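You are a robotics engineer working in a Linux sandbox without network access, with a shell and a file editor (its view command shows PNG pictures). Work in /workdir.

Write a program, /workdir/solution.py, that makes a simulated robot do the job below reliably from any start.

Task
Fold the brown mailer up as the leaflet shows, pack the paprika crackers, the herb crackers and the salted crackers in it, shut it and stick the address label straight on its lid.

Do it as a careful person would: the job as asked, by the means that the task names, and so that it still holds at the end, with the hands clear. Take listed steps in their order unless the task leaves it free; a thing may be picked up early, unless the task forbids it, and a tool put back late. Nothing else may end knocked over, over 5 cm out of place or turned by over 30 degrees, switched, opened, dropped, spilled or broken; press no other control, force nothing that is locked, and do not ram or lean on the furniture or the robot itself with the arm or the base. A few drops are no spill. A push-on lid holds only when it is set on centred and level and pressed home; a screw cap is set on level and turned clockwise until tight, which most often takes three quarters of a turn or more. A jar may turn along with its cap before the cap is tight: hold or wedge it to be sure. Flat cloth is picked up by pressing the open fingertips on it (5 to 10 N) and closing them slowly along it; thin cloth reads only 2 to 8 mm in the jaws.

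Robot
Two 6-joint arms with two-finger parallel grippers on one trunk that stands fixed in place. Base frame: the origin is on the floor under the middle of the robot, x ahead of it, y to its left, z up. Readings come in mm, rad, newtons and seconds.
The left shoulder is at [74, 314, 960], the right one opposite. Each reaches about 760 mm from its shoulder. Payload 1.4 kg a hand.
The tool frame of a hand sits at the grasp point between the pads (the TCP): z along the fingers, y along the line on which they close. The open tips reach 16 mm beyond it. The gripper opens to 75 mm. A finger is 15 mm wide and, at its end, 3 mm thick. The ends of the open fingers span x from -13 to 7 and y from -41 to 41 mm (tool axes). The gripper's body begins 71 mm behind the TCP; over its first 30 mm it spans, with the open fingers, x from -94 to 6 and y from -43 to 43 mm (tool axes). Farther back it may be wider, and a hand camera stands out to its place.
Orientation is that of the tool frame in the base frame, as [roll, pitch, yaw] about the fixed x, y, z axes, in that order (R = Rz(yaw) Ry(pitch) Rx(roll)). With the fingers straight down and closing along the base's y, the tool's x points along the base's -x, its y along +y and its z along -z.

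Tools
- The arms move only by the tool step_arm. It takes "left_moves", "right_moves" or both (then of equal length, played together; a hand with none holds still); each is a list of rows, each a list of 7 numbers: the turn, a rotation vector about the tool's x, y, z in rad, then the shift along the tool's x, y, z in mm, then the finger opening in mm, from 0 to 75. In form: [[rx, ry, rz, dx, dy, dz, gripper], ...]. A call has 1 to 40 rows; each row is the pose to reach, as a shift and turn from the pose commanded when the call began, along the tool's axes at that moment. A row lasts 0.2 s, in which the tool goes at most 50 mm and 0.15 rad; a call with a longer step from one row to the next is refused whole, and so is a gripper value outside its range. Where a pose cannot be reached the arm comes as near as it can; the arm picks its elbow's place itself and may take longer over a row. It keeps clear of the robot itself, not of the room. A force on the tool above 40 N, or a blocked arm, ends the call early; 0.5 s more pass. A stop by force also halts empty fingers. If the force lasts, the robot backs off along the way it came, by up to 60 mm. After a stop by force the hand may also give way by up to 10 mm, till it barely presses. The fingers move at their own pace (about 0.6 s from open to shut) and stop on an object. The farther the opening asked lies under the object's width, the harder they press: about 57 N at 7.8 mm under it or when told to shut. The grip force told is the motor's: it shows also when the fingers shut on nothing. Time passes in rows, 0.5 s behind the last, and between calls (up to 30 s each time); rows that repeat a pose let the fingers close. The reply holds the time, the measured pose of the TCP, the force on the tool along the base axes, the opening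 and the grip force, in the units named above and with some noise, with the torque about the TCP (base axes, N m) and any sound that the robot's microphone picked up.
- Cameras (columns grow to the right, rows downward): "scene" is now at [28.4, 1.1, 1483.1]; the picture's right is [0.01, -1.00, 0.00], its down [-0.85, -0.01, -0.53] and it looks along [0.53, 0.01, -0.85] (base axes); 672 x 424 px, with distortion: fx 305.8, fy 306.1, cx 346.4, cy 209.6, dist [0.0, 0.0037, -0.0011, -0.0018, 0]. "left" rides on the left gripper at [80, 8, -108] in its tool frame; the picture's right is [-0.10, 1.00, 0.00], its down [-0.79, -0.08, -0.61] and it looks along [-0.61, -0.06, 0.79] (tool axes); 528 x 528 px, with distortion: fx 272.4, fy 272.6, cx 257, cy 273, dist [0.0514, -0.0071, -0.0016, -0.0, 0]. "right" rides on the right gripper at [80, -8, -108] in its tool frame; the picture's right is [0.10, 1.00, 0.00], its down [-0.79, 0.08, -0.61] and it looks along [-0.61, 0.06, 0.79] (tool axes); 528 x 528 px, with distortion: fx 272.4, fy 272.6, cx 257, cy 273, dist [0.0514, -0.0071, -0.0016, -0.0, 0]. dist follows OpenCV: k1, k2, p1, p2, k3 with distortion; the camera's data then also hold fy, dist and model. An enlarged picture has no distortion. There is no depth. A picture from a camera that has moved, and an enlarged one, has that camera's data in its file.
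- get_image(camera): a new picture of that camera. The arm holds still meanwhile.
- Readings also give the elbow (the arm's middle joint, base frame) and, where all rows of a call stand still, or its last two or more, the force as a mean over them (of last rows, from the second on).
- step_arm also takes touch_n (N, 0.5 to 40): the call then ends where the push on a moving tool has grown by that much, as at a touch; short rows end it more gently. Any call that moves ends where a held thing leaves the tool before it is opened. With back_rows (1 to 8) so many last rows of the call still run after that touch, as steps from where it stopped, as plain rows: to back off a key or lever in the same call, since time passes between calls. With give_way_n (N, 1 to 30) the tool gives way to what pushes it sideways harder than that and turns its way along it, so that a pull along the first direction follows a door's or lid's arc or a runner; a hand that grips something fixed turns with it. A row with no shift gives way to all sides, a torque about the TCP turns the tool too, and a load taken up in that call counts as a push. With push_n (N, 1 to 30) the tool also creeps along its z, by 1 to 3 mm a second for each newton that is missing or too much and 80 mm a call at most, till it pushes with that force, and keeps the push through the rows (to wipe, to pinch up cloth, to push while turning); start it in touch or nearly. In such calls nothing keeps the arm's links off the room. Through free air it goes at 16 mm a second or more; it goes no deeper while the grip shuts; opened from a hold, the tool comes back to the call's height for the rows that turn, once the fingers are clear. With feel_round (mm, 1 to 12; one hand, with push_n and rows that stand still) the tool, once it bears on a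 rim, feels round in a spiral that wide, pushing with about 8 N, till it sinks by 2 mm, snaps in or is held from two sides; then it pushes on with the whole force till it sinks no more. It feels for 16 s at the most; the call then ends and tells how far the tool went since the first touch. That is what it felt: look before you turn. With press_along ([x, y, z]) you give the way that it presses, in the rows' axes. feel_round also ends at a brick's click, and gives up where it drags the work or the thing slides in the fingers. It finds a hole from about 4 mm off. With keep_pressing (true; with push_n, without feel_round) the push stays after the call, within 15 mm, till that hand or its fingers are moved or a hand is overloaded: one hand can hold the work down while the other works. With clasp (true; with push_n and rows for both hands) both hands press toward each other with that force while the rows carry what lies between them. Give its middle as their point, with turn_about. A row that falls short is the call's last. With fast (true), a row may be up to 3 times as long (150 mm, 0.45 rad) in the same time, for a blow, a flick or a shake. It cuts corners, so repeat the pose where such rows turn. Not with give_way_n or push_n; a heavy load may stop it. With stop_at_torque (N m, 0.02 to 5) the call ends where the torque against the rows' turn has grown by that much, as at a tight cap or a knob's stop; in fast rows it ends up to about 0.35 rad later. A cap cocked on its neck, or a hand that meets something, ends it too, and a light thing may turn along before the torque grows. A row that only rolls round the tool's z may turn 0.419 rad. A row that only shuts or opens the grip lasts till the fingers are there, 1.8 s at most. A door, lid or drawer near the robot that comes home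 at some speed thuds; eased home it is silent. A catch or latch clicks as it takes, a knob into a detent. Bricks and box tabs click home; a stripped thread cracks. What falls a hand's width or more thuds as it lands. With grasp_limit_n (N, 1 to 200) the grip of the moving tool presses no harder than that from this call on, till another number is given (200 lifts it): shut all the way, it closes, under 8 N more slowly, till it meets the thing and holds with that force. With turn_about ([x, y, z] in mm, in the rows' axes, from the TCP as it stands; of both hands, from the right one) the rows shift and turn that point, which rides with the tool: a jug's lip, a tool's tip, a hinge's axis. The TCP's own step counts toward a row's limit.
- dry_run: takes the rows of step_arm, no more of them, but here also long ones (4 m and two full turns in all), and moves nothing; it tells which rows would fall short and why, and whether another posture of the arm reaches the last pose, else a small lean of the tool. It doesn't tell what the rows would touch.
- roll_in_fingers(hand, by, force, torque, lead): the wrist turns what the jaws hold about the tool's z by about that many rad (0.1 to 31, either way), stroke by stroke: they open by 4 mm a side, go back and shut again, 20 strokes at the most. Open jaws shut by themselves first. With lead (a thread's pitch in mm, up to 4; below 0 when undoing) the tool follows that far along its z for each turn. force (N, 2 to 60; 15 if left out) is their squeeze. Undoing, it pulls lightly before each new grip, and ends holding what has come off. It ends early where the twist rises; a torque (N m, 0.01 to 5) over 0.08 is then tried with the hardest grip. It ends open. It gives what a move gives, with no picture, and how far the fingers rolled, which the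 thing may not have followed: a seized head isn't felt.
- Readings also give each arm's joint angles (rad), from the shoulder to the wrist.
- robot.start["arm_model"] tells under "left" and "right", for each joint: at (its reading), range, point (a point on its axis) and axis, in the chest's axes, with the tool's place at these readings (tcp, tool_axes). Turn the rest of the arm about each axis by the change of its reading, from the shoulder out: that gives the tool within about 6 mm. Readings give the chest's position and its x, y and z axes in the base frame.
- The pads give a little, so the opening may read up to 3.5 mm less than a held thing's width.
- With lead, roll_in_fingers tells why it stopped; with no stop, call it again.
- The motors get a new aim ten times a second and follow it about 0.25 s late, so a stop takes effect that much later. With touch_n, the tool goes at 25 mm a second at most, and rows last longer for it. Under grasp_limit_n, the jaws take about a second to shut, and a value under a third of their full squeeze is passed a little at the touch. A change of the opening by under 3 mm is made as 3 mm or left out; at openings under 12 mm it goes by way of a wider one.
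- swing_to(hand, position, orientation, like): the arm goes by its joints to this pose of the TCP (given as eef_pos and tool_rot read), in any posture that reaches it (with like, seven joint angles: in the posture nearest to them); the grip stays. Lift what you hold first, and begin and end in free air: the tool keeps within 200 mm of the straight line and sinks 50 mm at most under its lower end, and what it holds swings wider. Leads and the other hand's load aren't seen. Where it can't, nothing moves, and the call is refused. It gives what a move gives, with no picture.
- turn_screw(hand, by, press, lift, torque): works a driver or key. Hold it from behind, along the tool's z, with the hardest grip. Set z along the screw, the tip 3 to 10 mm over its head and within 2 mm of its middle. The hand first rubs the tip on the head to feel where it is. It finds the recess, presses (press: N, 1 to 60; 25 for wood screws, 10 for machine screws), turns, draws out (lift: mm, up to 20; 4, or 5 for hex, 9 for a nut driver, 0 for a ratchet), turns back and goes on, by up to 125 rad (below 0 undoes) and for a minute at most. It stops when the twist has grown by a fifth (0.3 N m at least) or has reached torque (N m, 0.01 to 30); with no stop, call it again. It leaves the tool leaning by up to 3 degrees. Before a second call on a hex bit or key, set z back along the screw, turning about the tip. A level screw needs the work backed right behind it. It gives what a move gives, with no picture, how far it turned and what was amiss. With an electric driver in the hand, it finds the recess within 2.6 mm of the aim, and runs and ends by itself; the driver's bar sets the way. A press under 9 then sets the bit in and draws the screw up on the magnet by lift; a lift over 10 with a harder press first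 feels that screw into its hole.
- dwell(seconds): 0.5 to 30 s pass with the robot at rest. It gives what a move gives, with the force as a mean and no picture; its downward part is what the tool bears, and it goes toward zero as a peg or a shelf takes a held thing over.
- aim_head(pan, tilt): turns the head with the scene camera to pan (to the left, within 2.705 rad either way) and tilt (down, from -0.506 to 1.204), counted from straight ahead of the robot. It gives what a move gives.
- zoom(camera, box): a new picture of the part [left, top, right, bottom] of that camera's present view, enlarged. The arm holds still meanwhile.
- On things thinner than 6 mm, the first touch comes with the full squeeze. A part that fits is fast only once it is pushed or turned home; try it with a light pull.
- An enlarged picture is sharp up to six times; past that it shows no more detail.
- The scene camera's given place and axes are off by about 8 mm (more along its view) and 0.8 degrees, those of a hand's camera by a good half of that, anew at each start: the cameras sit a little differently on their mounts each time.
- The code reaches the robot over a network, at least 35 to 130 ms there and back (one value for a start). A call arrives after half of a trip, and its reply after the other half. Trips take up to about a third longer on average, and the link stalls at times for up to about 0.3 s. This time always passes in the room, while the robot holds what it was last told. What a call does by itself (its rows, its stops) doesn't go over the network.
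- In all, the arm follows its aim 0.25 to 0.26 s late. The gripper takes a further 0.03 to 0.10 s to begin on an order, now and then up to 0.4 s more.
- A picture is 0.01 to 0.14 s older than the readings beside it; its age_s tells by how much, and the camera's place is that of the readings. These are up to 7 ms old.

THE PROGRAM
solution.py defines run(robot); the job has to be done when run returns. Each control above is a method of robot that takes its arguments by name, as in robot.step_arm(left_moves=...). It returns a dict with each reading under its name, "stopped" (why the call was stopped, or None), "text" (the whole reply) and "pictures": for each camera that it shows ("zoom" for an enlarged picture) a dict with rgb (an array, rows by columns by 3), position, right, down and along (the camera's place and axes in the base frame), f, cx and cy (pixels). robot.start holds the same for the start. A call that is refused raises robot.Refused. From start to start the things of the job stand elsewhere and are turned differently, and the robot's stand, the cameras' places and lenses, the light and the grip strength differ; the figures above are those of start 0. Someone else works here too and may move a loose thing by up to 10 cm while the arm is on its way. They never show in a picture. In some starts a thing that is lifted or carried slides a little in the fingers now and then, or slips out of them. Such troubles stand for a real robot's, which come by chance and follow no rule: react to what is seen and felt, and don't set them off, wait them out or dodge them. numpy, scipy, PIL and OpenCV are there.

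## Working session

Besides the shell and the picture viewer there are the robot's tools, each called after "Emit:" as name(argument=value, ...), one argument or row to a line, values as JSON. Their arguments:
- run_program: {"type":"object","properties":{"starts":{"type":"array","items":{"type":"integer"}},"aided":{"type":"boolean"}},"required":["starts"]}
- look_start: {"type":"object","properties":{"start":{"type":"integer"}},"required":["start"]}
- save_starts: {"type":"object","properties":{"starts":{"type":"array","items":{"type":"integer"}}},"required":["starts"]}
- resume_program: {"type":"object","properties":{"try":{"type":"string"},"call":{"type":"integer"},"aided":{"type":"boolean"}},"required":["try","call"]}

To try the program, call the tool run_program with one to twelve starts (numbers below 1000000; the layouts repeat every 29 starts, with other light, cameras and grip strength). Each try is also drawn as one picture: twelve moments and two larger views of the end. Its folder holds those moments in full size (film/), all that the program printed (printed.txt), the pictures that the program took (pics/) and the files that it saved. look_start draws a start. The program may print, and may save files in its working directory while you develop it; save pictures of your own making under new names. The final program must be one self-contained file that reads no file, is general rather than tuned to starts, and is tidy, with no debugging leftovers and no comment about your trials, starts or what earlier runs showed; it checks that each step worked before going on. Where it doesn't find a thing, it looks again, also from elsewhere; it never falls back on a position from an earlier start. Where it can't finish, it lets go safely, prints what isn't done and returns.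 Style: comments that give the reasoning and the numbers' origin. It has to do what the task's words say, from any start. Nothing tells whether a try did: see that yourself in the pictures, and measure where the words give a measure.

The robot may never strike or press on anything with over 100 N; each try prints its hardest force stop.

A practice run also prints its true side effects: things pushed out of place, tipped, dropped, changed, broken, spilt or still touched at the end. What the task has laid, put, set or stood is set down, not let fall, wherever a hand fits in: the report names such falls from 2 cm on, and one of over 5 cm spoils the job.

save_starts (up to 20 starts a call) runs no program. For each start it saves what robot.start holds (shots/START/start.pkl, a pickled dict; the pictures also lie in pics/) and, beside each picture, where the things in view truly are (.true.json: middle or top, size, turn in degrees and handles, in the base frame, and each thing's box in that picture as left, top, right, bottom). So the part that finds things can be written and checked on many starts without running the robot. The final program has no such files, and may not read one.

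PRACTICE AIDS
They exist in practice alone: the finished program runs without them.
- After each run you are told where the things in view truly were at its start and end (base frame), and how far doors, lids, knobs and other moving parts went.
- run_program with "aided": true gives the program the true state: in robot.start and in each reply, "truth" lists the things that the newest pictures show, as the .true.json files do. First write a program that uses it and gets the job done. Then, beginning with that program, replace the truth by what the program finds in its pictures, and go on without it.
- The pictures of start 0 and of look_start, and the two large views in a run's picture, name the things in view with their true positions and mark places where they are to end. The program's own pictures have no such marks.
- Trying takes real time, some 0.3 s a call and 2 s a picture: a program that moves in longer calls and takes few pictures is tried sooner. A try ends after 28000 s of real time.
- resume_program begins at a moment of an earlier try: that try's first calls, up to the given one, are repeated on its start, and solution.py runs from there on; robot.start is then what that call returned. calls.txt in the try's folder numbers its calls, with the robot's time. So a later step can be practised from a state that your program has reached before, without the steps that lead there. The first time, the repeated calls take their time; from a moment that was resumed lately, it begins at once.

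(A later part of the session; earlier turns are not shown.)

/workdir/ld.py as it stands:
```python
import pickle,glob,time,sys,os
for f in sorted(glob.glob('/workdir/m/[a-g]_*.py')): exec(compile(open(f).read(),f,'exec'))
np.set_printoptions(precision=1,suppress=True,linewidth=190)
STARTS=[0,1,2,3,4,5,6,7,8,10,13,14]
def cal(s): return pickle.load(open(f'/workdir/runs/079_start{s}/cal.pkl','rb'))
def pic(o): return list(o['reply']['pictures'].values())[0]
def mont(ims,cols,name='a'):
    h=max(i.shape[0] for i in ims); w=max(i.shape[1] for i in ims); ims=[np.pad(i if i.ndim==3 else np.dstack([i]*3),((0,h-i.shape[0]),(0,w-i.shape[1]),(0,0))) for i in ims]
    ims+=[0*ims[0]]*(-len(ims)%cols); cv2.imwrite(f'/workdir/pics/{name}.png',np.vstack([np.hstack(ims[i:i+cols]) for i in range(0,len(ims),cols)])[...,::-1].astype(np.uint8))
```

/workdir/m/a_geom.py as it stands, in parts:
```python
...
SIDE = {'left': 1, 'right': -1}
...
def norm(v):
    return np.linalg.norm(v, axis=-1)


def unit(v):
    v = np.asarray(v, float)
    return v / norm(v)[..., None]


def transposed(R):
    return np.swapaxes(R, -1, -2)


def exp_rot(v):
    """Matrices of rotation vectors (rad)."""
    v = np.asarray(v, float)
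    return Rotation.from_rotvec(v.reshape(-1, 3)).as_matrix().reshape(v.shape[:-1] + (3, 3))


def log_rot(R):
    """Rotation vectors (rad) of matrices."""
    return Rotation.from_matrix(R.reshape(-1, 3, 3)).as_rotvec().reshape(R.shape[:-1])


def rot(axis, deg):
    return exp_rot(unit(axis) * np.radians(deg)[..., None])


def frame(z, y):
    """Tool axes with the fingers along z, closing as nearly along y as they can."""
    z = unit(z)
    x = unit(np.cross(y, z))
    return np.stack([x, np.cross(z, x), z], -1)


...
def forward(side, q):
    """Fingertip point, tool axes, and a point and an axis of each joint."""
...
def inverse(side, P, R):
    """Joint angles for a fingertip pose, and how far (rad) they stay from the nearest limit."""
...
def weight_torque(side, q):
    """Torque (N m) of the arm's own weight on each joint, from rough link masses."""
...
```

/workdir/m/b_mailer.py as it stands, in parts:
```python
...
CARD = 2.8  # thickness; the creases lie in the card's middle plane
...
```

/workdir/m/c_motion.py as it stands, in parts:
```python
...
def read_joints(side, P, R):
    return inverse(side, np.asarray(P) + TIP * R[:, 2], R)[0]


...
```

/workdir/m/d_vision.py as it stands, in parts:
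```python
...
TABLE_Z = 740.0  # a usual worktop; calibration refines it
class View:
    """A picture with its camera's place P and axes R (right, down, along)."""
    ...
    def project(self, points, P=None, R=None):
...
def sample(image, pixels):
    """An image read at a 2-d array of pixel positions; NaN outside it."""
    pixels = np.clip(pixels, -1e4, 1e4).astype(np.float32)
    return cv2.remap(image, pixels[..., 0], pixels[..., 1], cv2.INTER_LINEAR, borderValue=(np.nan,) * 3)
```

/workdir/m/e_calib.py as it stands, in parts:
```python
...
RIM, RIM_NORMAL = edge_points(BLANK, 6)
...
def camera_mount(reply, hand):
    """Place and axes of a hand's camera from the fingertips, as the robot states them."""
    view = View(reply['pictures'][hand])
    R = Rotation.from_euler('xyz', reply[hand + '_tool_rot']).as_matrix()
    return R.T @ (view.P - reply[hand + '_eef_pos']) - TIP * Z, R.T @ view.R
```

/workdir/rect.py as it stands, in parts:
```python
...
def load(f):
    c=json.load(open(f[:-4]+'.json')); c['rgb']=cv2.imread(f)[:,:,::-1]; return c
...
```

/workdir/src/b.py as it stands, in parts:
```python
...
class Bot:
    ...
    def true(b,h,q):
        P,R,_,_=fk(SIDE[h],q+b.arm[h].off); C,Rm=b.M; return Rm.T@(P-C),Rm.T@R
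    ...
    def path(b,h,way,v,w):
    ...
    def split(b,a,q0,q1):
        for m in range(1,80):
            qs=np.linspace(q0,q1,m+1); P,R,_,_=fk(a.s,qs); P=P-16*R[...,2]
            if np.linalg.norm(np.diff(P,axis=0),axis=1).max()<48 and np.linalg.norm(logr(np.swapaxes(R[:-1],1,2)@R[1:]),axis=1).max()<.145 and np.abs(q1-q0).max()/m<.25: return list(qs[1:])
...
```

View /workdir/pics/a.png

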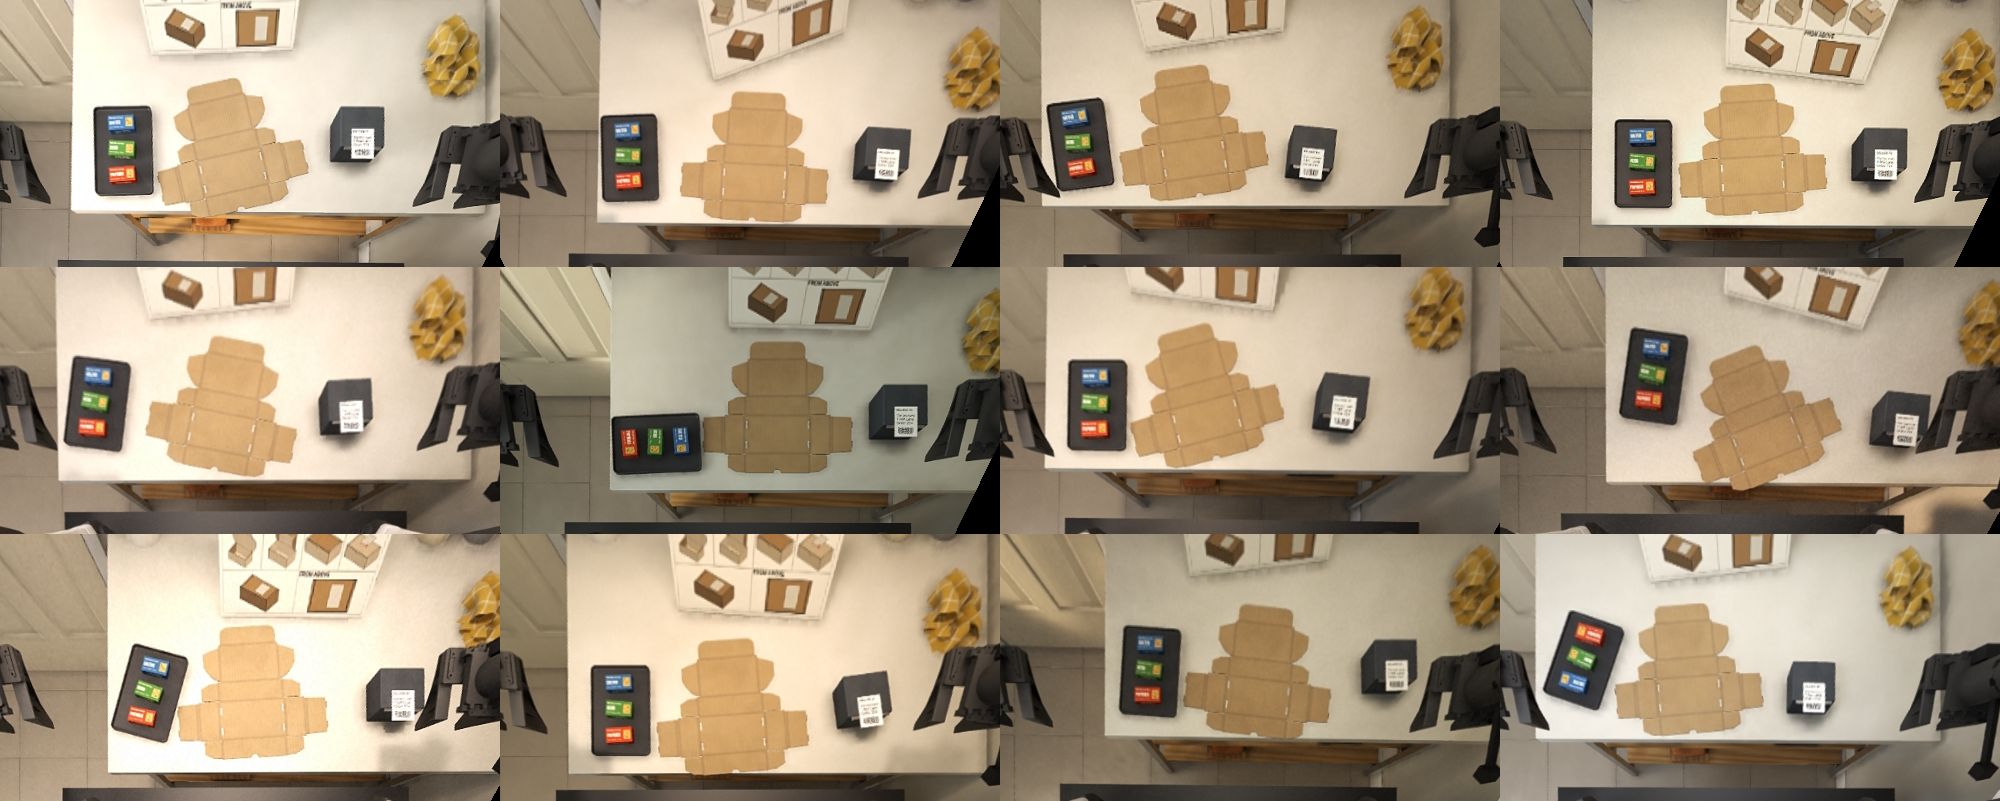

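```bash
cd /workdir; stat -c '%y %n' runs/079_start*/solution.py | cut -c12-19,36- | sort; cat runs/079_start0/calls.txt | head -12; nproc
```

```text
17:58:51 runs/079_start5/solution.py
17:58:52 runs/079_start4/solution.py
17:58:53 runs/079_start10/solution.py
17:58:53 runs/079_start8/solution.py
18:00:26 runs/079_start0/solution.py
18:00:26 runs/079_start13/solution.py
18:00:26 runs/079_start6/solution.py
18:00:30 runs/079_start3/solution.py
18:01:51 runs/079_start7/solution.py
18:01:54 runs/079_start1/solution.py
18:01:55 runs/079_start2/solution.py
18:01:56 runs/079_start14/solution.py
1 1.1 s aim_head
2 2.3 s swing_to
3 3.9 s swing_to
4 3.9 s get_image
5 4.0 s zoom
6 4.0 s zoom
7 4.1 s zoom
8 6.8 s step_arm
9 6.9 s get_image
10 9.9 s step_arm
11 9.9 s get_image
12 12.3 s step_arm
2
```

```bash
cd /workdir; python3 - <<'E'
exec(open('ld.py').read())
ims=[]
for s in (0,5,8):
    d=cal(s)
    for o in [o for o in d['out'] if o['tag'] in SIDE][1::4]:
        v=View(pic(o)); im=v.rgb.copy(); mP,mR=camera_mount(d['out'][0]['reply'],o['tag'])
        for u in v.project(np.array([(x,y*37.5,0) for x in (-6,7) for y in (-1,1)]),mP,mR): cv2.circle(im,tuple(int(round(a)) for a in u),2,(255,0,0),-1)
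        ims.append(cv2.resize(im,(330,330),interpolation=cv2.INTER_AREA))
    print(mP,mR)
mont(ims,6)
# play / droop
for s in STARTS:
    d=cal(s)
    for h in SIDE:
        O=[o for o in d['out'] if o['tag']==h]; E=[];D=[];G=[]
        for o in O:
            R=Rotation.from_euler('xyz',o['last'][h+'_tool_rot']).as_matrix(); q=read_joints(SIDE[h],o['last'][h+'_eef_pos'],R); c,qd,_,dr,_=o['rows'][h]
            E.append(np.degrees(c-q)); D.append(dr); G.append(weight_torque(SIDE[h],q))
        E,D,G=map(np.array,(E,D,G)); f=[np.linalg.lstsq(np.c_[D[:,j],np.ones(len(D))],E[:,j],rcond=None)[0] for j in range(6)]; f=np.array(f)
        r=E-D*f[:,0]-f[:,1]; print(s,h[0],'play',(f[:,0]*100).round().astype(int),'bias',(f[:,1]*100).round().astype(int),'res',(r.std(0)*100).round().astype(int))
E
```

```text
[  79.8   -7.8 -123.7] [[ 0.1 -0.8 -0.6]
 [ 1.   0.1  0.1]
 [-0.  -0.6  0.8]]
[  79.8   -8.  -123.7] [[ 0.1 -0.8 -0.6]
 [ 1.   0.1  0.1]
 [ 0.  -0.6  0.8]]
[  79.8   -7.6 -123.5] [[ 0.1 -0.8 -0.6]
 [ 1.   0.1  0.1]
 [ 0.  -0.6  0.8]]
0 l play [13 77 45 35 47 25] bias [ -1  12 -17  -5   2  -1] res [12 27 40 39 16 18]
0 r play [ 7 63 42 19 37 32] bias [ -2   2 -16   2   6   6] res [ 9 19 21 27 22 18]
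1 l play [15 78 45 23 57 30] bias [  1   2 -10   1  -8  -1] res [12 22 25 27 18 11]
1 r play [ 3 53 24 23 39 28] bias [ -6  -1   3 -16   9 -18] res [11 22 16 25 17 21]
2 l play [17 82 61 41 34 26] bias [  1   4 -10  -9  -1  -3] res [ 5 12 21 34 19 18]
2 r play [ 8 80 38 44 37 27] bias [  1  -5 -11  10  -4   3] res [10 19 38 30 22 13]
3 l play [ 8 79 45 48 39 37] bias [  4   1 -11   6   4   8] res [14 23 28 35 15 16]
3 r play [22 64 56 36 40 30] bias [  8   1 -10  -3  -1   0] res [13 21 34 26 16 13]
4 l play [19 47 28 30 42 33] bias [  3   4   3 -18   0  -2] res [13 39 32 41 18 16]
4 r play [18 66 42 40 33 32] bias [ -3   1 -12   7  -3   1] res [19 21 28 26 20 12]
5 l play [10 80 50 34 45 31] bias [  3  -4   5 -14  -9   5] res [12 25 49 47 20 18]
5 r play [11 53 36  8 46 28] bias [ -4  16  -3 -10   2  -5] res [10 21 34 29 20 16]
6 l play [21 95 76 31 41 24] bias [ -4  12 -42  27   4  -1] res [17 33 62 35 17 16]
6 r play [-1 74 34 19 24 24] bias [  0 -20   5 -13   2  -4] res [16 17 43 42 12 26]
7 l play [10 80 39 61 38 26] bias [  7 -12   3   6  -6  18] res [21 27 49 53 18 26]
7 r play [ 7 56 20 36 43 22] bias [ -8   0  27 -39   1  -5] res [19 38 51 38 18 37]
8 l play [ 8 65 59 38 44 25] bias [ -4   6   9 -23   5   2] res [15 21 47 56 15 18]
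8 r play [19 76 75 54 50 38] bias [ -5  29 -20 -13  -2   2] res [ 8 42 37 59 16 20]
10 l play [13 66 60 40 38 28] bias [ -8  -2 -20  12   0  -4] res [15 26 28 28 17 18]
10 r play [17 68 22 36 39 34] bias [ 0  2 -5 -6  3 -2] res [ 9 35 55 56 22 25]
13 l play [ 9 69 14 20 41 29] bias [ -6   0 -13  18  -3 -10] res [14 24 53 29 12 20]
13 r play [12 60 39 10 42 22] bias [ -2  19 -22  18  -3   5] res [ 9 54 49 36 20 23]
14 l play [21 61 51 36 40 25] bias [ -2  19 -12   4   1   4] res [12 38 54 47 14 23]
14 r play [13 90 64 41 49 26] bias [ -6   8 -26  12   6  -7] res [ 6 23 43 34 14 11]
```

View /workdir/pics/a.png

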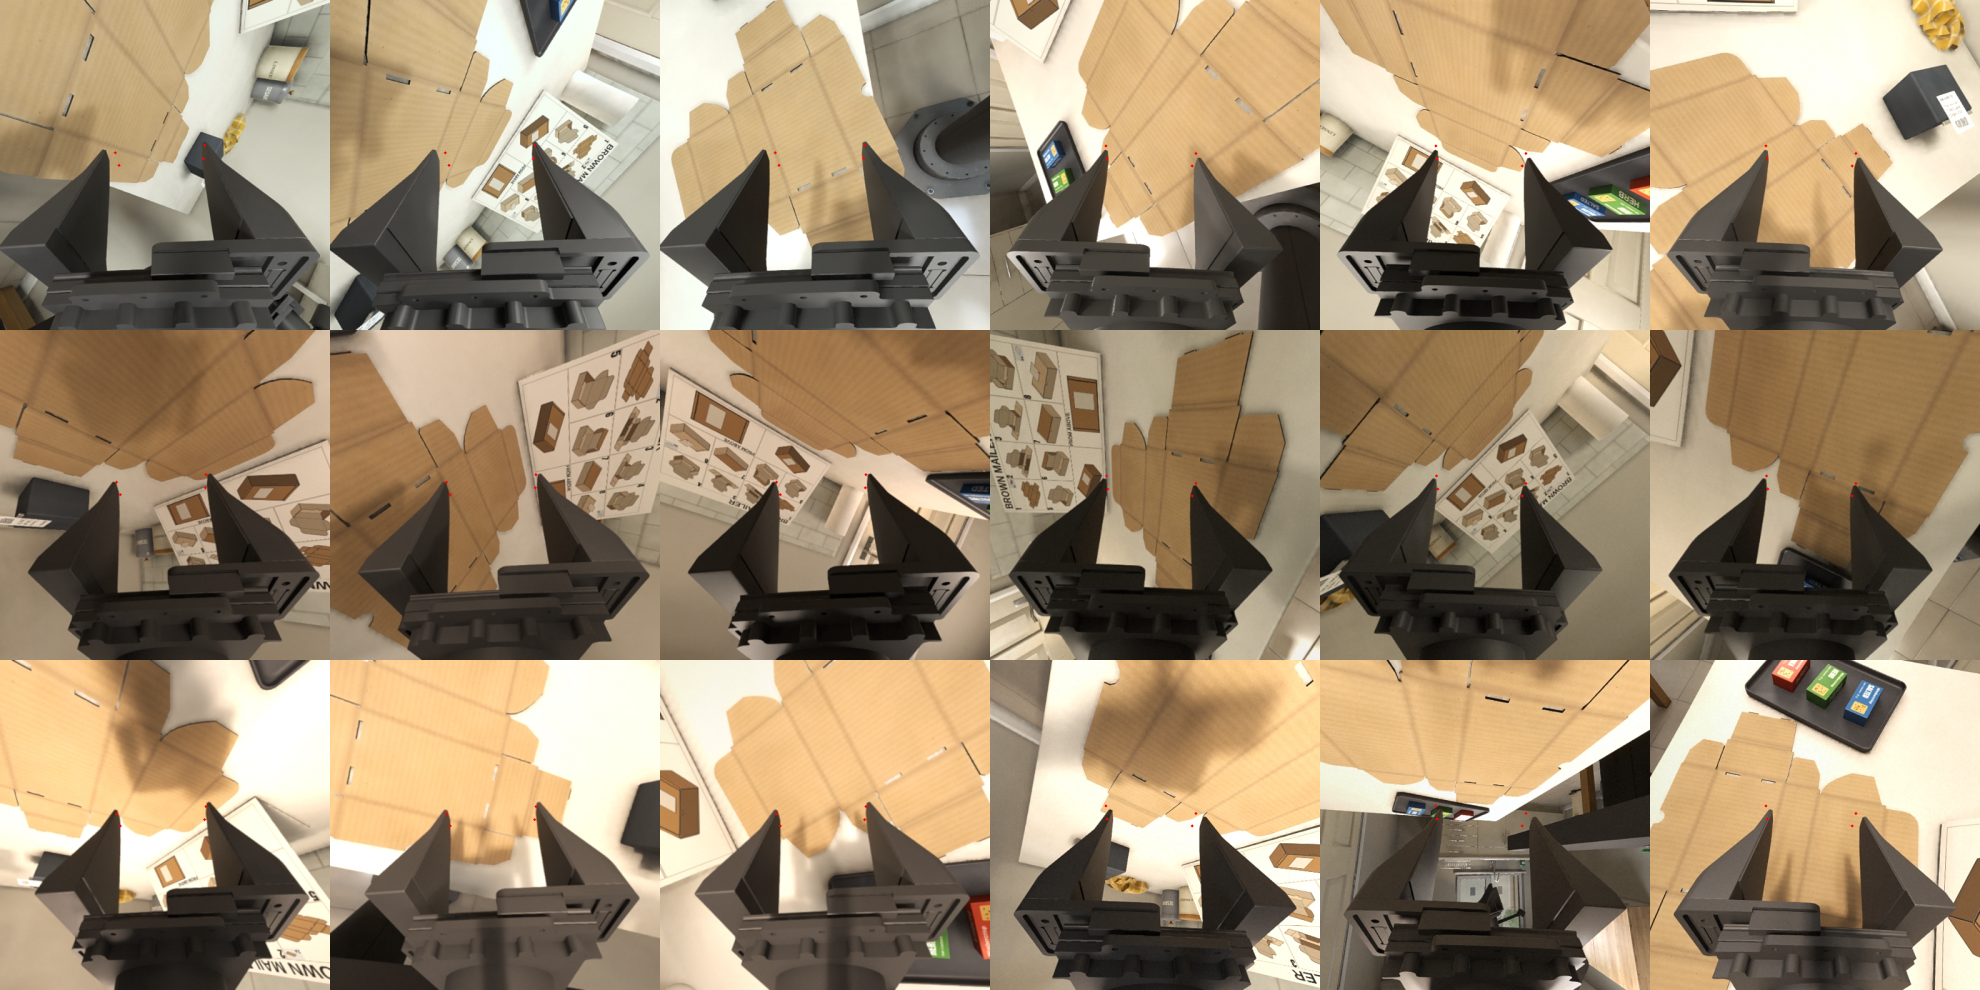

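```bash
cd /workdir/m && cat >> e_calib.py <<'E'
# A camera pose found from the blank, in the blank's frame, and the matrix that whitens its errors.
Fix = namedtuple('Fix', 'P R weight')


def fit_to_blank(view, P, R, reaches):
    """Move a camera (P, R in the blank's frame) till the outline lies on the card's edge; None if it won't."""
    logs = view.logs()
    brown, light = logs[..., 0] - logs[..., 2], logs.mean(-1)
    top, start = RIM + CARD * Z, (P, R)
    for reach in reaches:
        pixels = view.project(top, P, R)
        along = unit(view.project(top + np.cross(Z, RIM_NORMAL), P, R) - pixels + 1e-9)
        out = along[:, ::-1] * [-1, 1]
        steps = np.arange(-reach - 3, reach + 3.01, 0.5)
        line = pixels[:, None] + steps[:, None] * out[:, None]
        B, L = sample(brown, line), sample(light, line)
        # The edge is where brown ends and something no darker begins; that leaves out the fingers.
        plausible = (L[:, :-8] > np.log(50)) & (L[:, 8:] > L[:, :-8] - 0.1)
        score = np.where(plausible, B[:, :-8] - B[:, 8:], 0) * np.exp(-0.5 * (steps[4:-4] / reach / 1.2) ** 2)
        found = (score.max(1) > 0.17) & ((top - P) @ R[:, 2] > 20)
        # Where the card's cut side faces the camera, the sharp edge is its foot on the table.
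        facing = ((P - top) * RIM_NORMAL).sum(1) > 0
        slope = np.nan_to_num(np.where(facing[:, None], np.gradient(np.exp(L), axis=1), -np.gradient(B, axis=1)))
        weights = np.maximum(slope, 0) ** 2 * (np.abs(steps - steps[4:-4][score.argmax(1), None]) <= 2.6)
        found &= weights.sum(1) > 1e-6
        if found.sum() < 40:
            return None
        edge = (pixels + out * ((weights * steps).sum(1) / (weights.sum(1) + 1e-9))[:, None])[found]
        points, out = np.where(facing[:, None], RIM, top)[found], out[found]

        def miss(x):
            eye, axes = P + x[:3], exp_rot(x[3:] / 200) @ R
            return np.r_[((view.project(points, eye, axes) - edge) * out).sum(1), (eye - start[0]) / 30,
                         log_rot(axes @ start[1].T) / 0.14]
        fit = least_squares(miss, np.zeros(6), loss='cauchy', f_scale=max(0.6, reach / 5), max_nfev=8)
        P, R = P + fit.x[:3], exp_rot(fit.x[3:] / 200) @ R
    if np.mean(np.abs(fit.fun[:-6]) < 1.2) < 0.85:
        return None
    # 0.7 px for an edge point, and 0.3 mm and 0.09 degrees for the play in the arm
    spread = np.linalg.inv(fit.jac.T @ fit.jac) * 0.7 ** 2 + np.eye(6) * 0.3 ** 2
    return Fix(P, R, np.linalg.inv(np.linalg.cholesky(spread)))


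FINGER_ENDS = np.array([[7.0, -39, 0], [7.0, 39, 0]])  # the corners of the open fingers that top their outline


def finger_ends(views, mount):
    """Pixels of both fingertips: of all in the hand's pictures, only the fingers stay dark."""
    brightest = cv2.GaussianBlur(np.max([v.rgb.mean(-1) for v in views], 0), (0, 0), 0.6)
    ends = []
    for u, v in np.round(views[0].project(FINGER_ENDS, *mount)).astype(int):
        patch = cv2.resize(brightest[v - 35:v + 45, u - 35:u + 35], None, fx=4, fy=4)
        dark = patch < (np.percentile(patch, 3) + np.median(patch[:40])) / 2
        row = np.argmax(dark.sum(1) >= 6)
        ends.append((np.array([np.nonzero(dark[row:row + 6])[1].mean(), row]) - 1.5) / 4 + [u - 35, v - 35])
    return np.array(ends)


class Calibration:
    """The errors of both arms, of all three cameras' mounts, and the blank's true place."""

    # What is fitted, and how far it may be off (rad, mm): the task's figures and a margin.
    ARM = np.r_[np.radians([2] * 6), np.radians([0.03, 0.05, 0.4, 0.4]), [5] * 3, np.radians([0.5] * 3)]
    ROOM = np.r_[[10] * 3, np.radians([0.8] * 3), 40, 40, 5, 4]
    WRIST_SAG = np.radians([0, 0, 0.4, 0.4])  # per N m of the hand's weight

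    def __init__(self, place, mounts, scene, shots):
        self.guess, self.mounts, self.scene, self.shots = place, mounts, scene, shots
        self.ends = {hand: finger_ends(shots[hand], mounts[hand]) for hand in SIDE}
        self.read, self.torque, self.fixes = {}, {}, {}
        for hand, (offset, turn) in mounts.items():
            R = np.array([view.R for view in shots[hand]]) @ turn.T
            self.read[hand] = inverse(SIDE[hand], np.array([view.P for view in shots[hand]]) - R @ offset, R)[0]
            self.torque[hand] = weight_torque(SIDE[hand], self.read[hand])
        self.spread = np.r_[self.ARM, self.ARM, self.ROOM]
        self.x = np.zeros(len(self.spread))

    def arm(self, hand, x=None):
        """Joint offsets, sag, and the camera's true mount."""
        p = ((self.x if x is None else x) * self.spread)[16 * (hand == 'right'):][:16]
        offset, turn = self.mounts[hand]
        return p[:6], np.r_[0, p[6:10] + self.WRIST_SAG, 0], (offset + p[10:13], exp_rot(p[13:16]) @ turn)

    def room(self, x=None):
        """Shift and turn of the scene camera, the blank's place, and the table's height."""
        p = ((self.x if x is None else x) * self.spread)[32:]
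        return p[:3], exp_rot(p[3:6]), self.guess + p[6:9], TABLE_Z + p[9]

    def cameras(self, x=None):
        """Where each picture was taken from, in the blank's frame."""
        shift, turn, place, height = self.room(x)
        origin, axes = np.array([*place[:2], height]), rot(Z, place[2])
        poses = {'scene': ((self.scene.P + shift - origin)[None] @ axes, (axes.T @ turn @ self.scene.R)[None])}
        for hand, side in SIDE.items():
            offset, sag, mount = self.arm(hand, x)
            P, R, _, _ = forward(side, self.read[hand] + offset + sag * self.torque[hand])
            poses[hand] = (P + R @ mount[0] - origin) @ axes, axes.T @ R @ mount[1]
        return poses

    def miss(self, x):
        parts = [x]
        for name, (P, R) in self.cameras(x).items():
            parts += [fix.weight @ np.r_[P[k] - fix.P, 200 * log_rot(R[k] @ fix.R.T)]
                      for (camera, k), fix in self.fixes.items() if camera == name]
        for hand in SIDE:
            parts.append((self.shots[hand][0].project(FINGER_ENDS, *self.arm(hand, x)[2]) - self.ends[hand]).ravel())
        return np.concatenate(parts)

    def solve(self):
        """Fit each picture, then everything to all pictures; twice, as the first guess is up to 50 px off."""
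        for reaches in ((40, 30, 20, 12, 6, 3), (10, 5, 3, 3)):
            self.fixes = {}
            for name, (P, R) in self.cameras().items():
                for k, view in enumerate(self.shots.get(name, [self.scene])):
                    fix = fit_to_blank(view, P[k], R[k], reaches)
                    if fix:
                        self.fixes[name, k] = fix
            self.x = least_squares(self.miss, self.x, loss='soft_l1', f_scale=2, max_nfev=12).x
        counts = [sum(camera == name for camera, _ in self.fixes) for name in ('scene', *SIDE)]
        return counts[0] == 1 and min(counts[1:]) >= 6 and np.median(np.abs(self.miss(self.x))) < 1.5


E
cd /workdir; cat > t2.py <<'E'
exec(open('ld.py').read())
out={}
for s in (STARTS if len(sys.argv)<2 else map(int,sys.argv[1:])):
    d=cal(s); O=d['out']; m=d['truth']['brown mailer']; true=np.array([*m['centre'][:2],m['yaw']+90.]); t0=time.process_time()
    c=Calibration(true+np.random.default_rng(s).normal(size=3)*[10,10,1],{h:camera_mount(O[0]['reply'],h) for h in SIDE},View(pic(O[2])),{h:[View(pic(o)) for o in O if o['tag']==h] for h in SIDE})
    ok=c.solve(); sh,tu,pl,z=c.room(); r=c.miss(c.x); out[s]=(sh,tu,pl,z,{h:c.arm(h) for h in SIDE})
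    print(s,ok,[sum(k[0]==n for k in c.fixes) for n in ('scene',*SIDE)],'med %.2f max %.1f'%(np.median(abs(r)),abs(r).max()),'err',pl-true,'z %.1f'%z,'cam',sh,np.degrees(log_rot(tu)),'t %.1f'%(time.process_time()-t0))
    for k,h in enumerate(SIDE):
        o,sg,mt=c.arm(h); print('    ',np.degrees(o),(np.degrees(sg)[1:5]*100).round().astype(int),mt[0]-c.mounts[h][0],np.degrees(log_rot(mt[1]@c.mounts[h][1].T)),'ends',r[-8:][4*k:4*k+4])
pickle.dump(out,open('cals.pkl','wb'))
E
python3 t2.py
```

```text
0 True [1, 11, 11] med 0.67 max 5.6 err [-5.   1.3  0.5] z 741.0 cam [11.7  0.6 -2.8] [-0.5 -0.3  0.5] t 11.1
     [ 0.4 -0.6  0.5  1.  -0.7  1.1] [ 4  0 31 -2] [-7.8  3.8  7.9] [ 0.3 -0.4 -0.5] ends [ 0.3 -1.6 -1.8 -1.5]
     [ 0.7 -0.9  0.7  0.8 -2.1  2.9] [ 5 -6 27 32] [ 3.8 -1.4  3. ] [-0.  -0.7  0. ] ends [ 0.3 -0.7 -0.7 -0.8]
1 True [1, 11, 11] med 0.74 max 5.4 err [-4.4 10.   2. ] z 743.1 cam [-6.8  1.9 12.5] [ 0.5 -0.2  2.2] t 11.6
     [ 2.2 -0.8  0.8  3.6 -0.4 -0.9] [ 6 -5 18 36] [-0.6  2.3  3.9] [-0.1 -0.3  0.1] ends [ 1.4 -1.1 -0.7 -0.9]
     [ 1.1 -1.2  0.  -0.1  0.8  0.4] [ 7  1 36  6] [-0.3  0.5 -1.9] [-0.1  0.  -0.1] ends [ 0.4 -1.5 -0.2 -2.6]
2 True [1, 11, 11] med 1.14 max 8.4 err [-13.   -3.5   0.5] z 747.7 cam [-7.8 -8.9 23. ] [0.  0.6 0.2] t 11.2
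     [ 1.  -1.  -0.4  4.7 -2.3 -2.9] [   6   -4   40 -122] [ 1.  -1.2  1.5] [-0.2 -0.5  0. ] ends [-0.2 -1.7  0.2 -1. ]
     [-0.7 -2.2  1.2  2.8  1.  -1.4] [10  1 69 21] [ 2.3 -0.1 -0.3] [-0.1  0.2 -0.7] ends [-0.4 -2.9 -1.3 -1.8]
3 True [1, 11, 11] med 0.71 max 6.6 err [ 6.3 -1.6 -0.4] z 738.6 cam [15.2  2.8  6.9] [-0.2  0.1 -0. ] t 9.9
     [-0.4  0.  -0.1 -2.1  1.4 -0.9] [ 0  7 25 33] [-2.1 -1.3 -2. ] [0.3 0.2 0.3] ends [ 1.2  0.1  0.3 -0.3]
     [ 0.2 -0.6  0.1 -1.7 -1.3 -0.9] [ 4  4 32  2] [-0.8  2.7  3.6] [-0.2 -0.5 -0.3] ends [-0.  -0.7  0.1 -1.3]
4 True [1, 11, 11] med 0.93 max 6.9 err [-2.1  1.2  0.4] z 740.7 cam [-15.2   1.8   8.1] [0.1 1.1 0.3] t 10.9
     [ 1.7 -1.2  1.   0.7 -2.9  1.9] [  5   0  24 -13] [-0.6 -3.   1. ] [0.3 0.  0.5] ends [ 0.3 -1.8  0.5 -3.3]
     [ 0.7 -0.7  0.3 -0.1 -1.2  2. ] [ 3  3 36 58] [ 5.  -4.7 -2.1] [-0.1  0.2  0.3] ends [ 0.4 -2.  -0.3 -1.7]
5 True [1, 11, 11] med 0.71 max 6.1 err [ 2.2 11.9  1.7] z 741.6 cam [ 3.2  7.9 -1.9] [ 0.1 -0.   1.7] t 10.3
     [ 1.1 -0.3  0.3  2.1  2.4 -0.2] [ 2  2 44 22] [-3.2 -1.7  2.3] [-0.4 -0.1  0. ] ends [ 0.3 -2.3 -0.4 -2.8]
     [ 0.7 -1.3 -0.2 -1.5  2.3 -2.1] [ 10   3  45 -49] [ 4.   0.9 -2.7] [-0.2 -0.2  0.3] ends [ 1.6 -0.7  0.  -0.9]
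6 True [1, 11, 11] med 0.80 max 4.6 err [1.4 1.3 0.7] z 740.1 cam [  6.    6.4 -14.4] [0.6 0.3 1.3] t 10.4
     [ 0.  -0.9  0.5 -0.8  1.5 -3.7] [ 4  2 31  2] [ 2.2 -2.4 -2. ] [0.1 0.1 0.2] ends [ 1.1 -1.4 -0.1 -1.9]
     [-0.5 -0.2  0.3 -0.7  1.8 -2.3] [ 3 -1 17 27] [0.8 6.5 3.3] [ 0.3 -0.5 -0.6] ends [-0.1 -2.1 -0.5 -1.9]
7 True [1, 11, 11] med 0.92 max 8.2 err [-1.2 11.4  1.7] z 739.6 cam [-12.8   5.2   0.3] [-0.6  0.7  1.9] t 12.5
     [ 2.6 -0.7  1.3  2.3 -0.9 -1.1] [ 4  2 38 23] [-4.4 -3.7  7.3] [ 0.1 -0.7 -0.1] ends [ 0.1 -1.2 -0.8 -0.4]
     [ 1.  -0.4 -0.  -1.   1.9 -1.2] [ 5 -3 33 -8] [-4.9  0.5  2.8] [-0.1  0.1  0.1] ends [ 0.7 -0.8 -0.2 -0.9]
8 True [1, 11, 11] med 0.87 max 6.8 err [-9.5 -7.2 -1.5] z 744.6 cam [-6.8  9.8  2.1] [-0.3  0.1 -1.3] t 13.3
     [-0.8 -0.5  0.7  0.6  0.7 -5.6] [  1  -4 -28 -19] [-1.3 -1.3 -4.8] [ 0.2 -0.4  0.2] ends [ 3.5 -1.8 -0.6 -2.4]
     [-0.6 -0.3 -0.6  4.  -1.6 -0.8] [ 2  3 29  5] [-1.1 -6.   3.5] [-0.3  0.4  0.2] ends [-0.3 -1.3  0.6 -0.8]
10 True [1, 11, 11] med 0.78 max 4.1 err [-4.1  3.1  0.8] z 740.6 cam [10.2 -2.6 -4.8] [-0.3  0.7  0.2] t 12.6
     [ 0.7 -0.2 -0.1  1.4 -0.3  5.1] [  4   7  41 -14] [-0.7 -4.6 -4. ] [ 0.3 -0.3 -0.1] ends [-0.2 -2.6 -0.9 -3.5]
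     [ 0.5 -0.5  0.2  0.2 -1.4  3.6] [ 4  1 48 -8] [-7.2  2.2  4.8] [-0.1  0.2 -0.3] ends [-0.5 -1.6 -0.8 -1. ]
13 True [1, 11, 11] med 0.76 max 6.9 err [3.2 6.2 1.8] z 739.0 cam [-0.6 -0.9 15.9] [-1.1  0.7  1.8] t 13.2
     [ 1.   0.5 -0.   1.1  1.   0.3] [ 0  1 25 12] [ 5.7  3.3 -6.8] [-0.2 -0.  -0. ] ends [ 0.6 -1.4 -0.7 -1. ]
     [ 2.4 -0.4 -0.6 -1.7 -3.3 -1.7] [ 4  5 45 12] [-3.7  2.   9.1] [ 0.4 -0.3  0.5] ends [ 1.7  0.1  1.6 -1.6]
14 True [1, 11, 11] med 0.78 max 6.1 err [-2.1 -2.2 -0.2] z 740.2 cam [-5.1  0.3 16. ] [-1.1  0.1 -0.5] t 11.2
     [-0.5 -0.8  0.4 -0.4  1.  -0. ] [  5  -1  41 -45] [ 6.   5.2 -1. ] [ 0.1 -0.1  0. ] ends [ 0.9 -1.1 -0.3 -1.8]
     [-1.6  0.2 -0.1  1.7  2.8 -2.6] [ 2 -2 26 29] [ 6.8  0.7 -1.2] [ 0.2 -0.2 -0.2] ends [ 0.3 -1.6 -0.7 -0.8]
```

```bash
cd /workdir; cat > t3.py <<'E'
exec(open('ld.py').read())
if not os.path.exists('fixes.pkl'):
    D=[]
    for s in STARTS:
        d=cal(s); O=d['out']; m=d['truth']['brown mailer']; true=np.array([*m['centre'][:2],m['yaw']+90.])
        hs=[np.array(d['truth'][f'brown mailer {h} inner wall']['centre']) for h in SIDE]; dd=hs[0]-hs[1]; true[2]=np.degrees(np.arctan2(-dd[0],dd[1]))
        c=Calibration(true,{h:camera_mount(O[0]['reply'],h) for h in SIDE},View(pic(O[2])),{h:[View(pic(o)) for o in O if o['tag']==h] for h in SIDE}); c.solve()
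        for h in SIDE:
            v=c.shots[h][0]; v.rgb=None; R=[o for o in O if o['tag']==h]
            D.append(dict(s=s,h=h,true=true,q=c.read[h],tq=c.torque[h],mount=c.mounts[h],fix=[tuple(c.fixes[h,k]) for k in range(11)],ends=c.ends[h],view=v.__dict__,drag=np.array([o['rows'][h][3] for o in R]),cmd=np.array([o['rows'][h][0] for o in R]),age=[pic(o)['age_s'] for o in R],scene=(tuple(c.fixes['scene',0]),c.scene.P,c.scene.R)))
    pickle.dump(D,open('fixes.pkl','wb'))
D=pickle.load(open('fixes.pkl','rb')); np.set_printoptions(precision=2)
def fit(d,feats,free=1):
    side=SIDE[d['h']]; FP,FR,FW=[np.array(x) for x in zip(*d['fix'])]; F=[f(d) for f in feats]
    def res(p,raw=False):
        q=d['q']+np.radians(p[:6]+sum(f*p[16+6*k:22+6*k] for k,f in enumerate(F)))
        P,R,_,_=forward(side,q); pl=d['true']+p[12:15]; A=rot(Z,pl[2]); o=np.array([*pl[:2],740+p[15]])
        Pc=(P+R@(d['mount'][0]+p[6:9])-o)@A; Rc=A.T@R@exp_rot(np.radians(p[9:12]))@d['mount'][1]
        w=log_rot(Rc@transposed(FR)); e=np.c_[Pc-FP,200*w]
        if raw: return np.c_[Pc-FP+np.cross(w,(P-o)@A-Pc),np.degrees(w)]
        return np.r_[(FW@e[...,None]).ravel(),p[:6]/3,p[6:9]/5,p[9:12]/.5,p[12:16]/[.3,.3,.1,.3],p[16:]/1]
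    r=least_squares(res,np.zeros(16+6*len(F))); return (r.fun[:66]**2).sum(),r.x,res(r.x,True)
tq=lambda d:d['tq']; bl=lambda d:np.tanh(d['tq']/.03); dr=lambda d:d['drag']; gain=lambda d:d['q']; sq=lambda d:d['q']**2; er=lambda d:np.degrees(d['cmd']-d['q'])
if __name__=='__main__':
  for name,f in dict(none=[],tq=[tq],bl=[bl],tq_bl=[tq,bl],tq_dr=[tq,dr],tq_gain=[tq,gain],tq_er=[tq,er],tq_bl_gain=[tq,bl,gain],tq_bl_dr=[tq,bl,dr]).items():
    R=[fit(d,f) for d in D]; x=np.array([r[1] for r in R]); print(name,'chi2',np.median([r[0] for r in R]).round(),np.mean([r[0] for r in R]).round(),'rms',np.vstack([r[2] for r in R]).std(0))
    for k in range(len(f)): print('      mean',x[:,16+6*k:22+6*k].mean(0),'sd',x[:,16+6*k:22+6*k].std(0))
E
python3 t3.py
```

```text
none chi2 280.0 317.0 rms [1.23 1.25 1.32 0.25 0.25 0.22]
tq chi2 218.0 258.0 rms [1.06 1.16 1.14 0.27 0.23 0.22]
      mean [ 0.    0.03 -0.02  0.33 -0.08  0.  ] sd [0.   0.03 0.15 0.33 0.39 0.  ]
bl chi2 258.0 296.0 rms [1.19 1.22 1.31 0.25 0.23 0.22]
      mean [-0.    0.03 -0.    0.14 -0.02  0.  ] sd [0.   0.05 0.09 0.18 0.1  0.  ]
tq_bl chi2 213.0 247.0 rms [1.03 1.14 1.14 0.27 0.23 0.22]
      mean [-0.    0.03 -0.05  0.28 -0.26  0.  ] sd [0.   0.04 0.16 0.36 0.72 0.  ]
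      mean [-0.   -0.01  0.01  0.1   0.05  0.  ] sd [0.   0.09 0.07 0.14 0.18 0.  ]
tq_dr chi2 160.0 197.0 rms [0.88 0.98 1.08 0.25 0.22 0.19]
      mean [-0.    0.02  0.02  0.27 -0.06  0.  ] sd [0.   0.03 0.14 0.38 0.44 0.  ]
      mean [-0.11 -0.03 -0.   -0.01  0.   -0.03] sd [0.04 0.06 0.12 0.1  0.08 0.07]
tq_gain chi2 187.0 209.0 rms [0.89 1.03 1.09 0.24 0.22 0.22]
      mean [ 0.   -0.02  0.06  0.3  -0.04 -0.  ] sd [0.   0.14 0.15 0.63 1.16 0.  ]
      mean [-0.22  0.4   0.23  0.19  0.03 -0.03] sd [0.2  0.7  0.79 0.59 0.56 0.05]
tq_er chi2 168.0 205.0 rms [0.91 1.02 1.08 0.25 0.22 0.19]
      mean [0.   0.03 0.01 0.34 0.01 0.  ] sd [0.   0.04 0.21 0.35 0.37 0.  ]
      mean [-0.43 -0.03  0.01  0.01  0.05 -0.07] sd [0.29 0.1  0.22 0.28 0.18 0.23]
tq_bl_gain chi2 180.0 198.0 rms [0.86 1.   1.08 0.24 0.21 0.22]
      mean [-0.   -0.02  0.07  0.16 -0.11  0.  ] sd [0.   0.14 0.14 0.66 1.15 0.  ]
      mean [ 0.    0.04 -0.07  0.11  0.1   0.  ] sd [0.   0.12 0.18 0.13 0.2  0.  ]
      mean [-0.22  0.49  0.25  0.14  0.15 -0.02] sd [0.2  0.66 0.8  0.6  0.65 0.06]
tq_bl_dr chi2 154.0 187.0 rms [0.86 0.98 1.06 0.25 0.22 0.19]
      mean [ 0.    0.02 -0.02  0.18 -0.34  0.  ] sd [0.   0.03 0.19 0.39 0.67 0.  ]
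      mean [ 0.    0.01 -0.01  0.12  0.07 -0.  ] sd [0.   0.09 0.1  0.14 0.15 0.  ]
      mean [-0.11 -0.03 -0.02 -0.01 -0.01 -0.03] sd [0.04 0.06 0.12 0.11 0.08 0.07]
```

```bash
cd /workdir; cat > t4.py <<'E'
exec(open('t3.py').read().split("if __name__")[0])
R=[fit(d,[tq,dr]) for d in D]; x=np.array([r[1] for r in R])
print('off mean',x[:,:6].mean(0),'sd',x[:,:6].std(0)); print('mount',x[:,6:12].mean(0),x[:,6:12].std(0))
E=np.vstack([r[2] for r in R]); 
# residual rotation in joint terms
J=[];T=[]
for d,r in zip(D,R):
    P,Rt,pts,ax=forward(SIDE[d['h']],d['q']); w=r[2][:,3:]@rot(Z,d['true'][2]).T; J.append((ax*w[:,None]).sum(-1)); T.append(np.c_[d['tq'],d['age'],[np.sqrt(np.trace(np.linalg.inv(f[2].T@f[2])[3:,3:]))/200*57.3 for f in d['fix']]])
J=np.vstack(J);T=np.vstack(T); print('rot resid about joint axes',J.std(0),'expected',np.percentile(T[:,7],[10,50,90]))
a=norm(E[:,3:]); print('by age',[a[(T[:,6]>lo)&(T[:,6]<=hi)].mean().round(2) for lo,hi in((0,.05),(.05,.09),(.09,.2))],'by sd',[a[(T[:,7]>lo)&(T[:,7]<=hi)].mean().round(2) for lo,hi in((0,.19),(.19,.23),(.23,9))])
for j in (3,4):
    k=np.argsort(T[:,j]); print(j,[(T[i,j].mean().round(2),J[i,j].mean().round(2),J[i,j].std().round(2)) for i in np.array_split(k,8)])
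# finger ends
def ends(p):
    o=[]
    for d,r in zip(D,R):
        v=View.__new__(View); v.__dict__=d['view']; xx=r[1]
        o.append((v.project(np.array([[p[0],-p[1],p[2]],[p[0],p[1],p[2]]]),d['mount'][0]+xx[6:9],exp_rot(np.radians(xx[9:12]))@d['mount'][1])-d['ends']).ravel())
    return np.array(o)
r=least_squares(lambda p:np.r_[ends(p).ravel(),p[2]],[7,39,0]); print(r.x,ends(r.x).std(0),ends(r.x).mean(0))
sc=[]
for d in D[::2]:
    (P,Rr,W),P0,R0=d['scene']; A=rot(Z,d['true'][2]); sc.append(np.r_[A@P+[*d['true'][:2],740]-P0,np.degrees(log_rot(A@Rr@R0.T))])
print(np.array(sc))
E
python3 t4.py
```

```text
off mean [ 0.24  0.12 -0.31  0.6  -0.02 -0.39] sd [0.93 0.89 0.8  2.   1.73 2.25]
mount [-0.13 -0.09  0.77  0.01 -0.16 -0.01] [3.9  3.32 4.62 0.22 0.28 0.1 ]
rot resid about joint axes [0.19 0.24 0.24 0.24 0.25 0.18] expected [0.19 0.23 0.37]
by age [np.float64(0.35), np.float64(0.3), np.float64(0.34)] by sd [np.float64(0.31), np.float64(0.32), np.float64(0.37)]
3 [(np.float64(-0.18), np.float64(0.04), np.float64(0.24)), (np.float64(0.11), np.float64(-0.02), np.float64(0.26)), (np.float64(0.27), np.float64(-0.05), np.float64(0.28)), (np.float64(0.43), np.float64(-0.05), np.float64(0.23)), (np.float64(0.55), np.float64(-0.06), np.float64(0.2)), (np.float64(0.74), np.float64(-0.0), np.float64(0.18)), (np.float64(0.92), np.float64(0.02), np.float64(0.22)), (np.float64(1.18), np.float64(0.13), np.float64(0.21))]
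4 [(np.float64(-0.41), np.float64(-0.08), np.float64(0.18)), (np.float64(-0.33), np.float64(-0.1), np.float64(0.3)), (np.float64(-0.22), np.float64(0.0), np.float64(0.21)), (np.float64(-0.08), np.float64(0.04), np.float64(0.24)), (np.float64(0.07), np.float64(0.02), np.float64(0.22)), (np.float64(0.19), np.float64(-0.09), np.float64(0.2)), (np.float64(0.31), np.float64(0.15), np.float64(0.24)), (np.float64(0.41), np.float64(0.03), np.float64(0.3))]
[ 5.45 39.67  0.73] [1.67 2.14 1.3  2.39] [ 0.25  0.01  0.2  -0.14]
[[ 16.77  -0.27  -3.76  -0.47  -0.26   0.42]
 [ -1.23   1.98   9.5    0.56  -0.21   0.72]
 [  5.04  -4.39  15.41   0.04   0.6    0.02]
 [  8.9    3.98   8.31  -0.24   0.08   0.06]
 [-13.35   3.31   7.4    0.11   1.07  -0.04]
 [  4.53   8.27  -3.53   0.15  -0.03   0.07]
 [  3.99   8.01 -14.55   0.65   0.3    0.89]
 [ -8.29   7.11   0.57  -0.59   0.71   0.02]
 [  1.49  11.49  -2.58  -0.32   0.08  -0.35]
 [ 14.34  -4.03  -5.34  -0.27   0.76  -0.1 ]
 [ -1.82   3.11  17.06  -1.07   0.71   0.47]
 [ -2.04  -0.86  15.9   -1.09   0.14  -0.06]]
```

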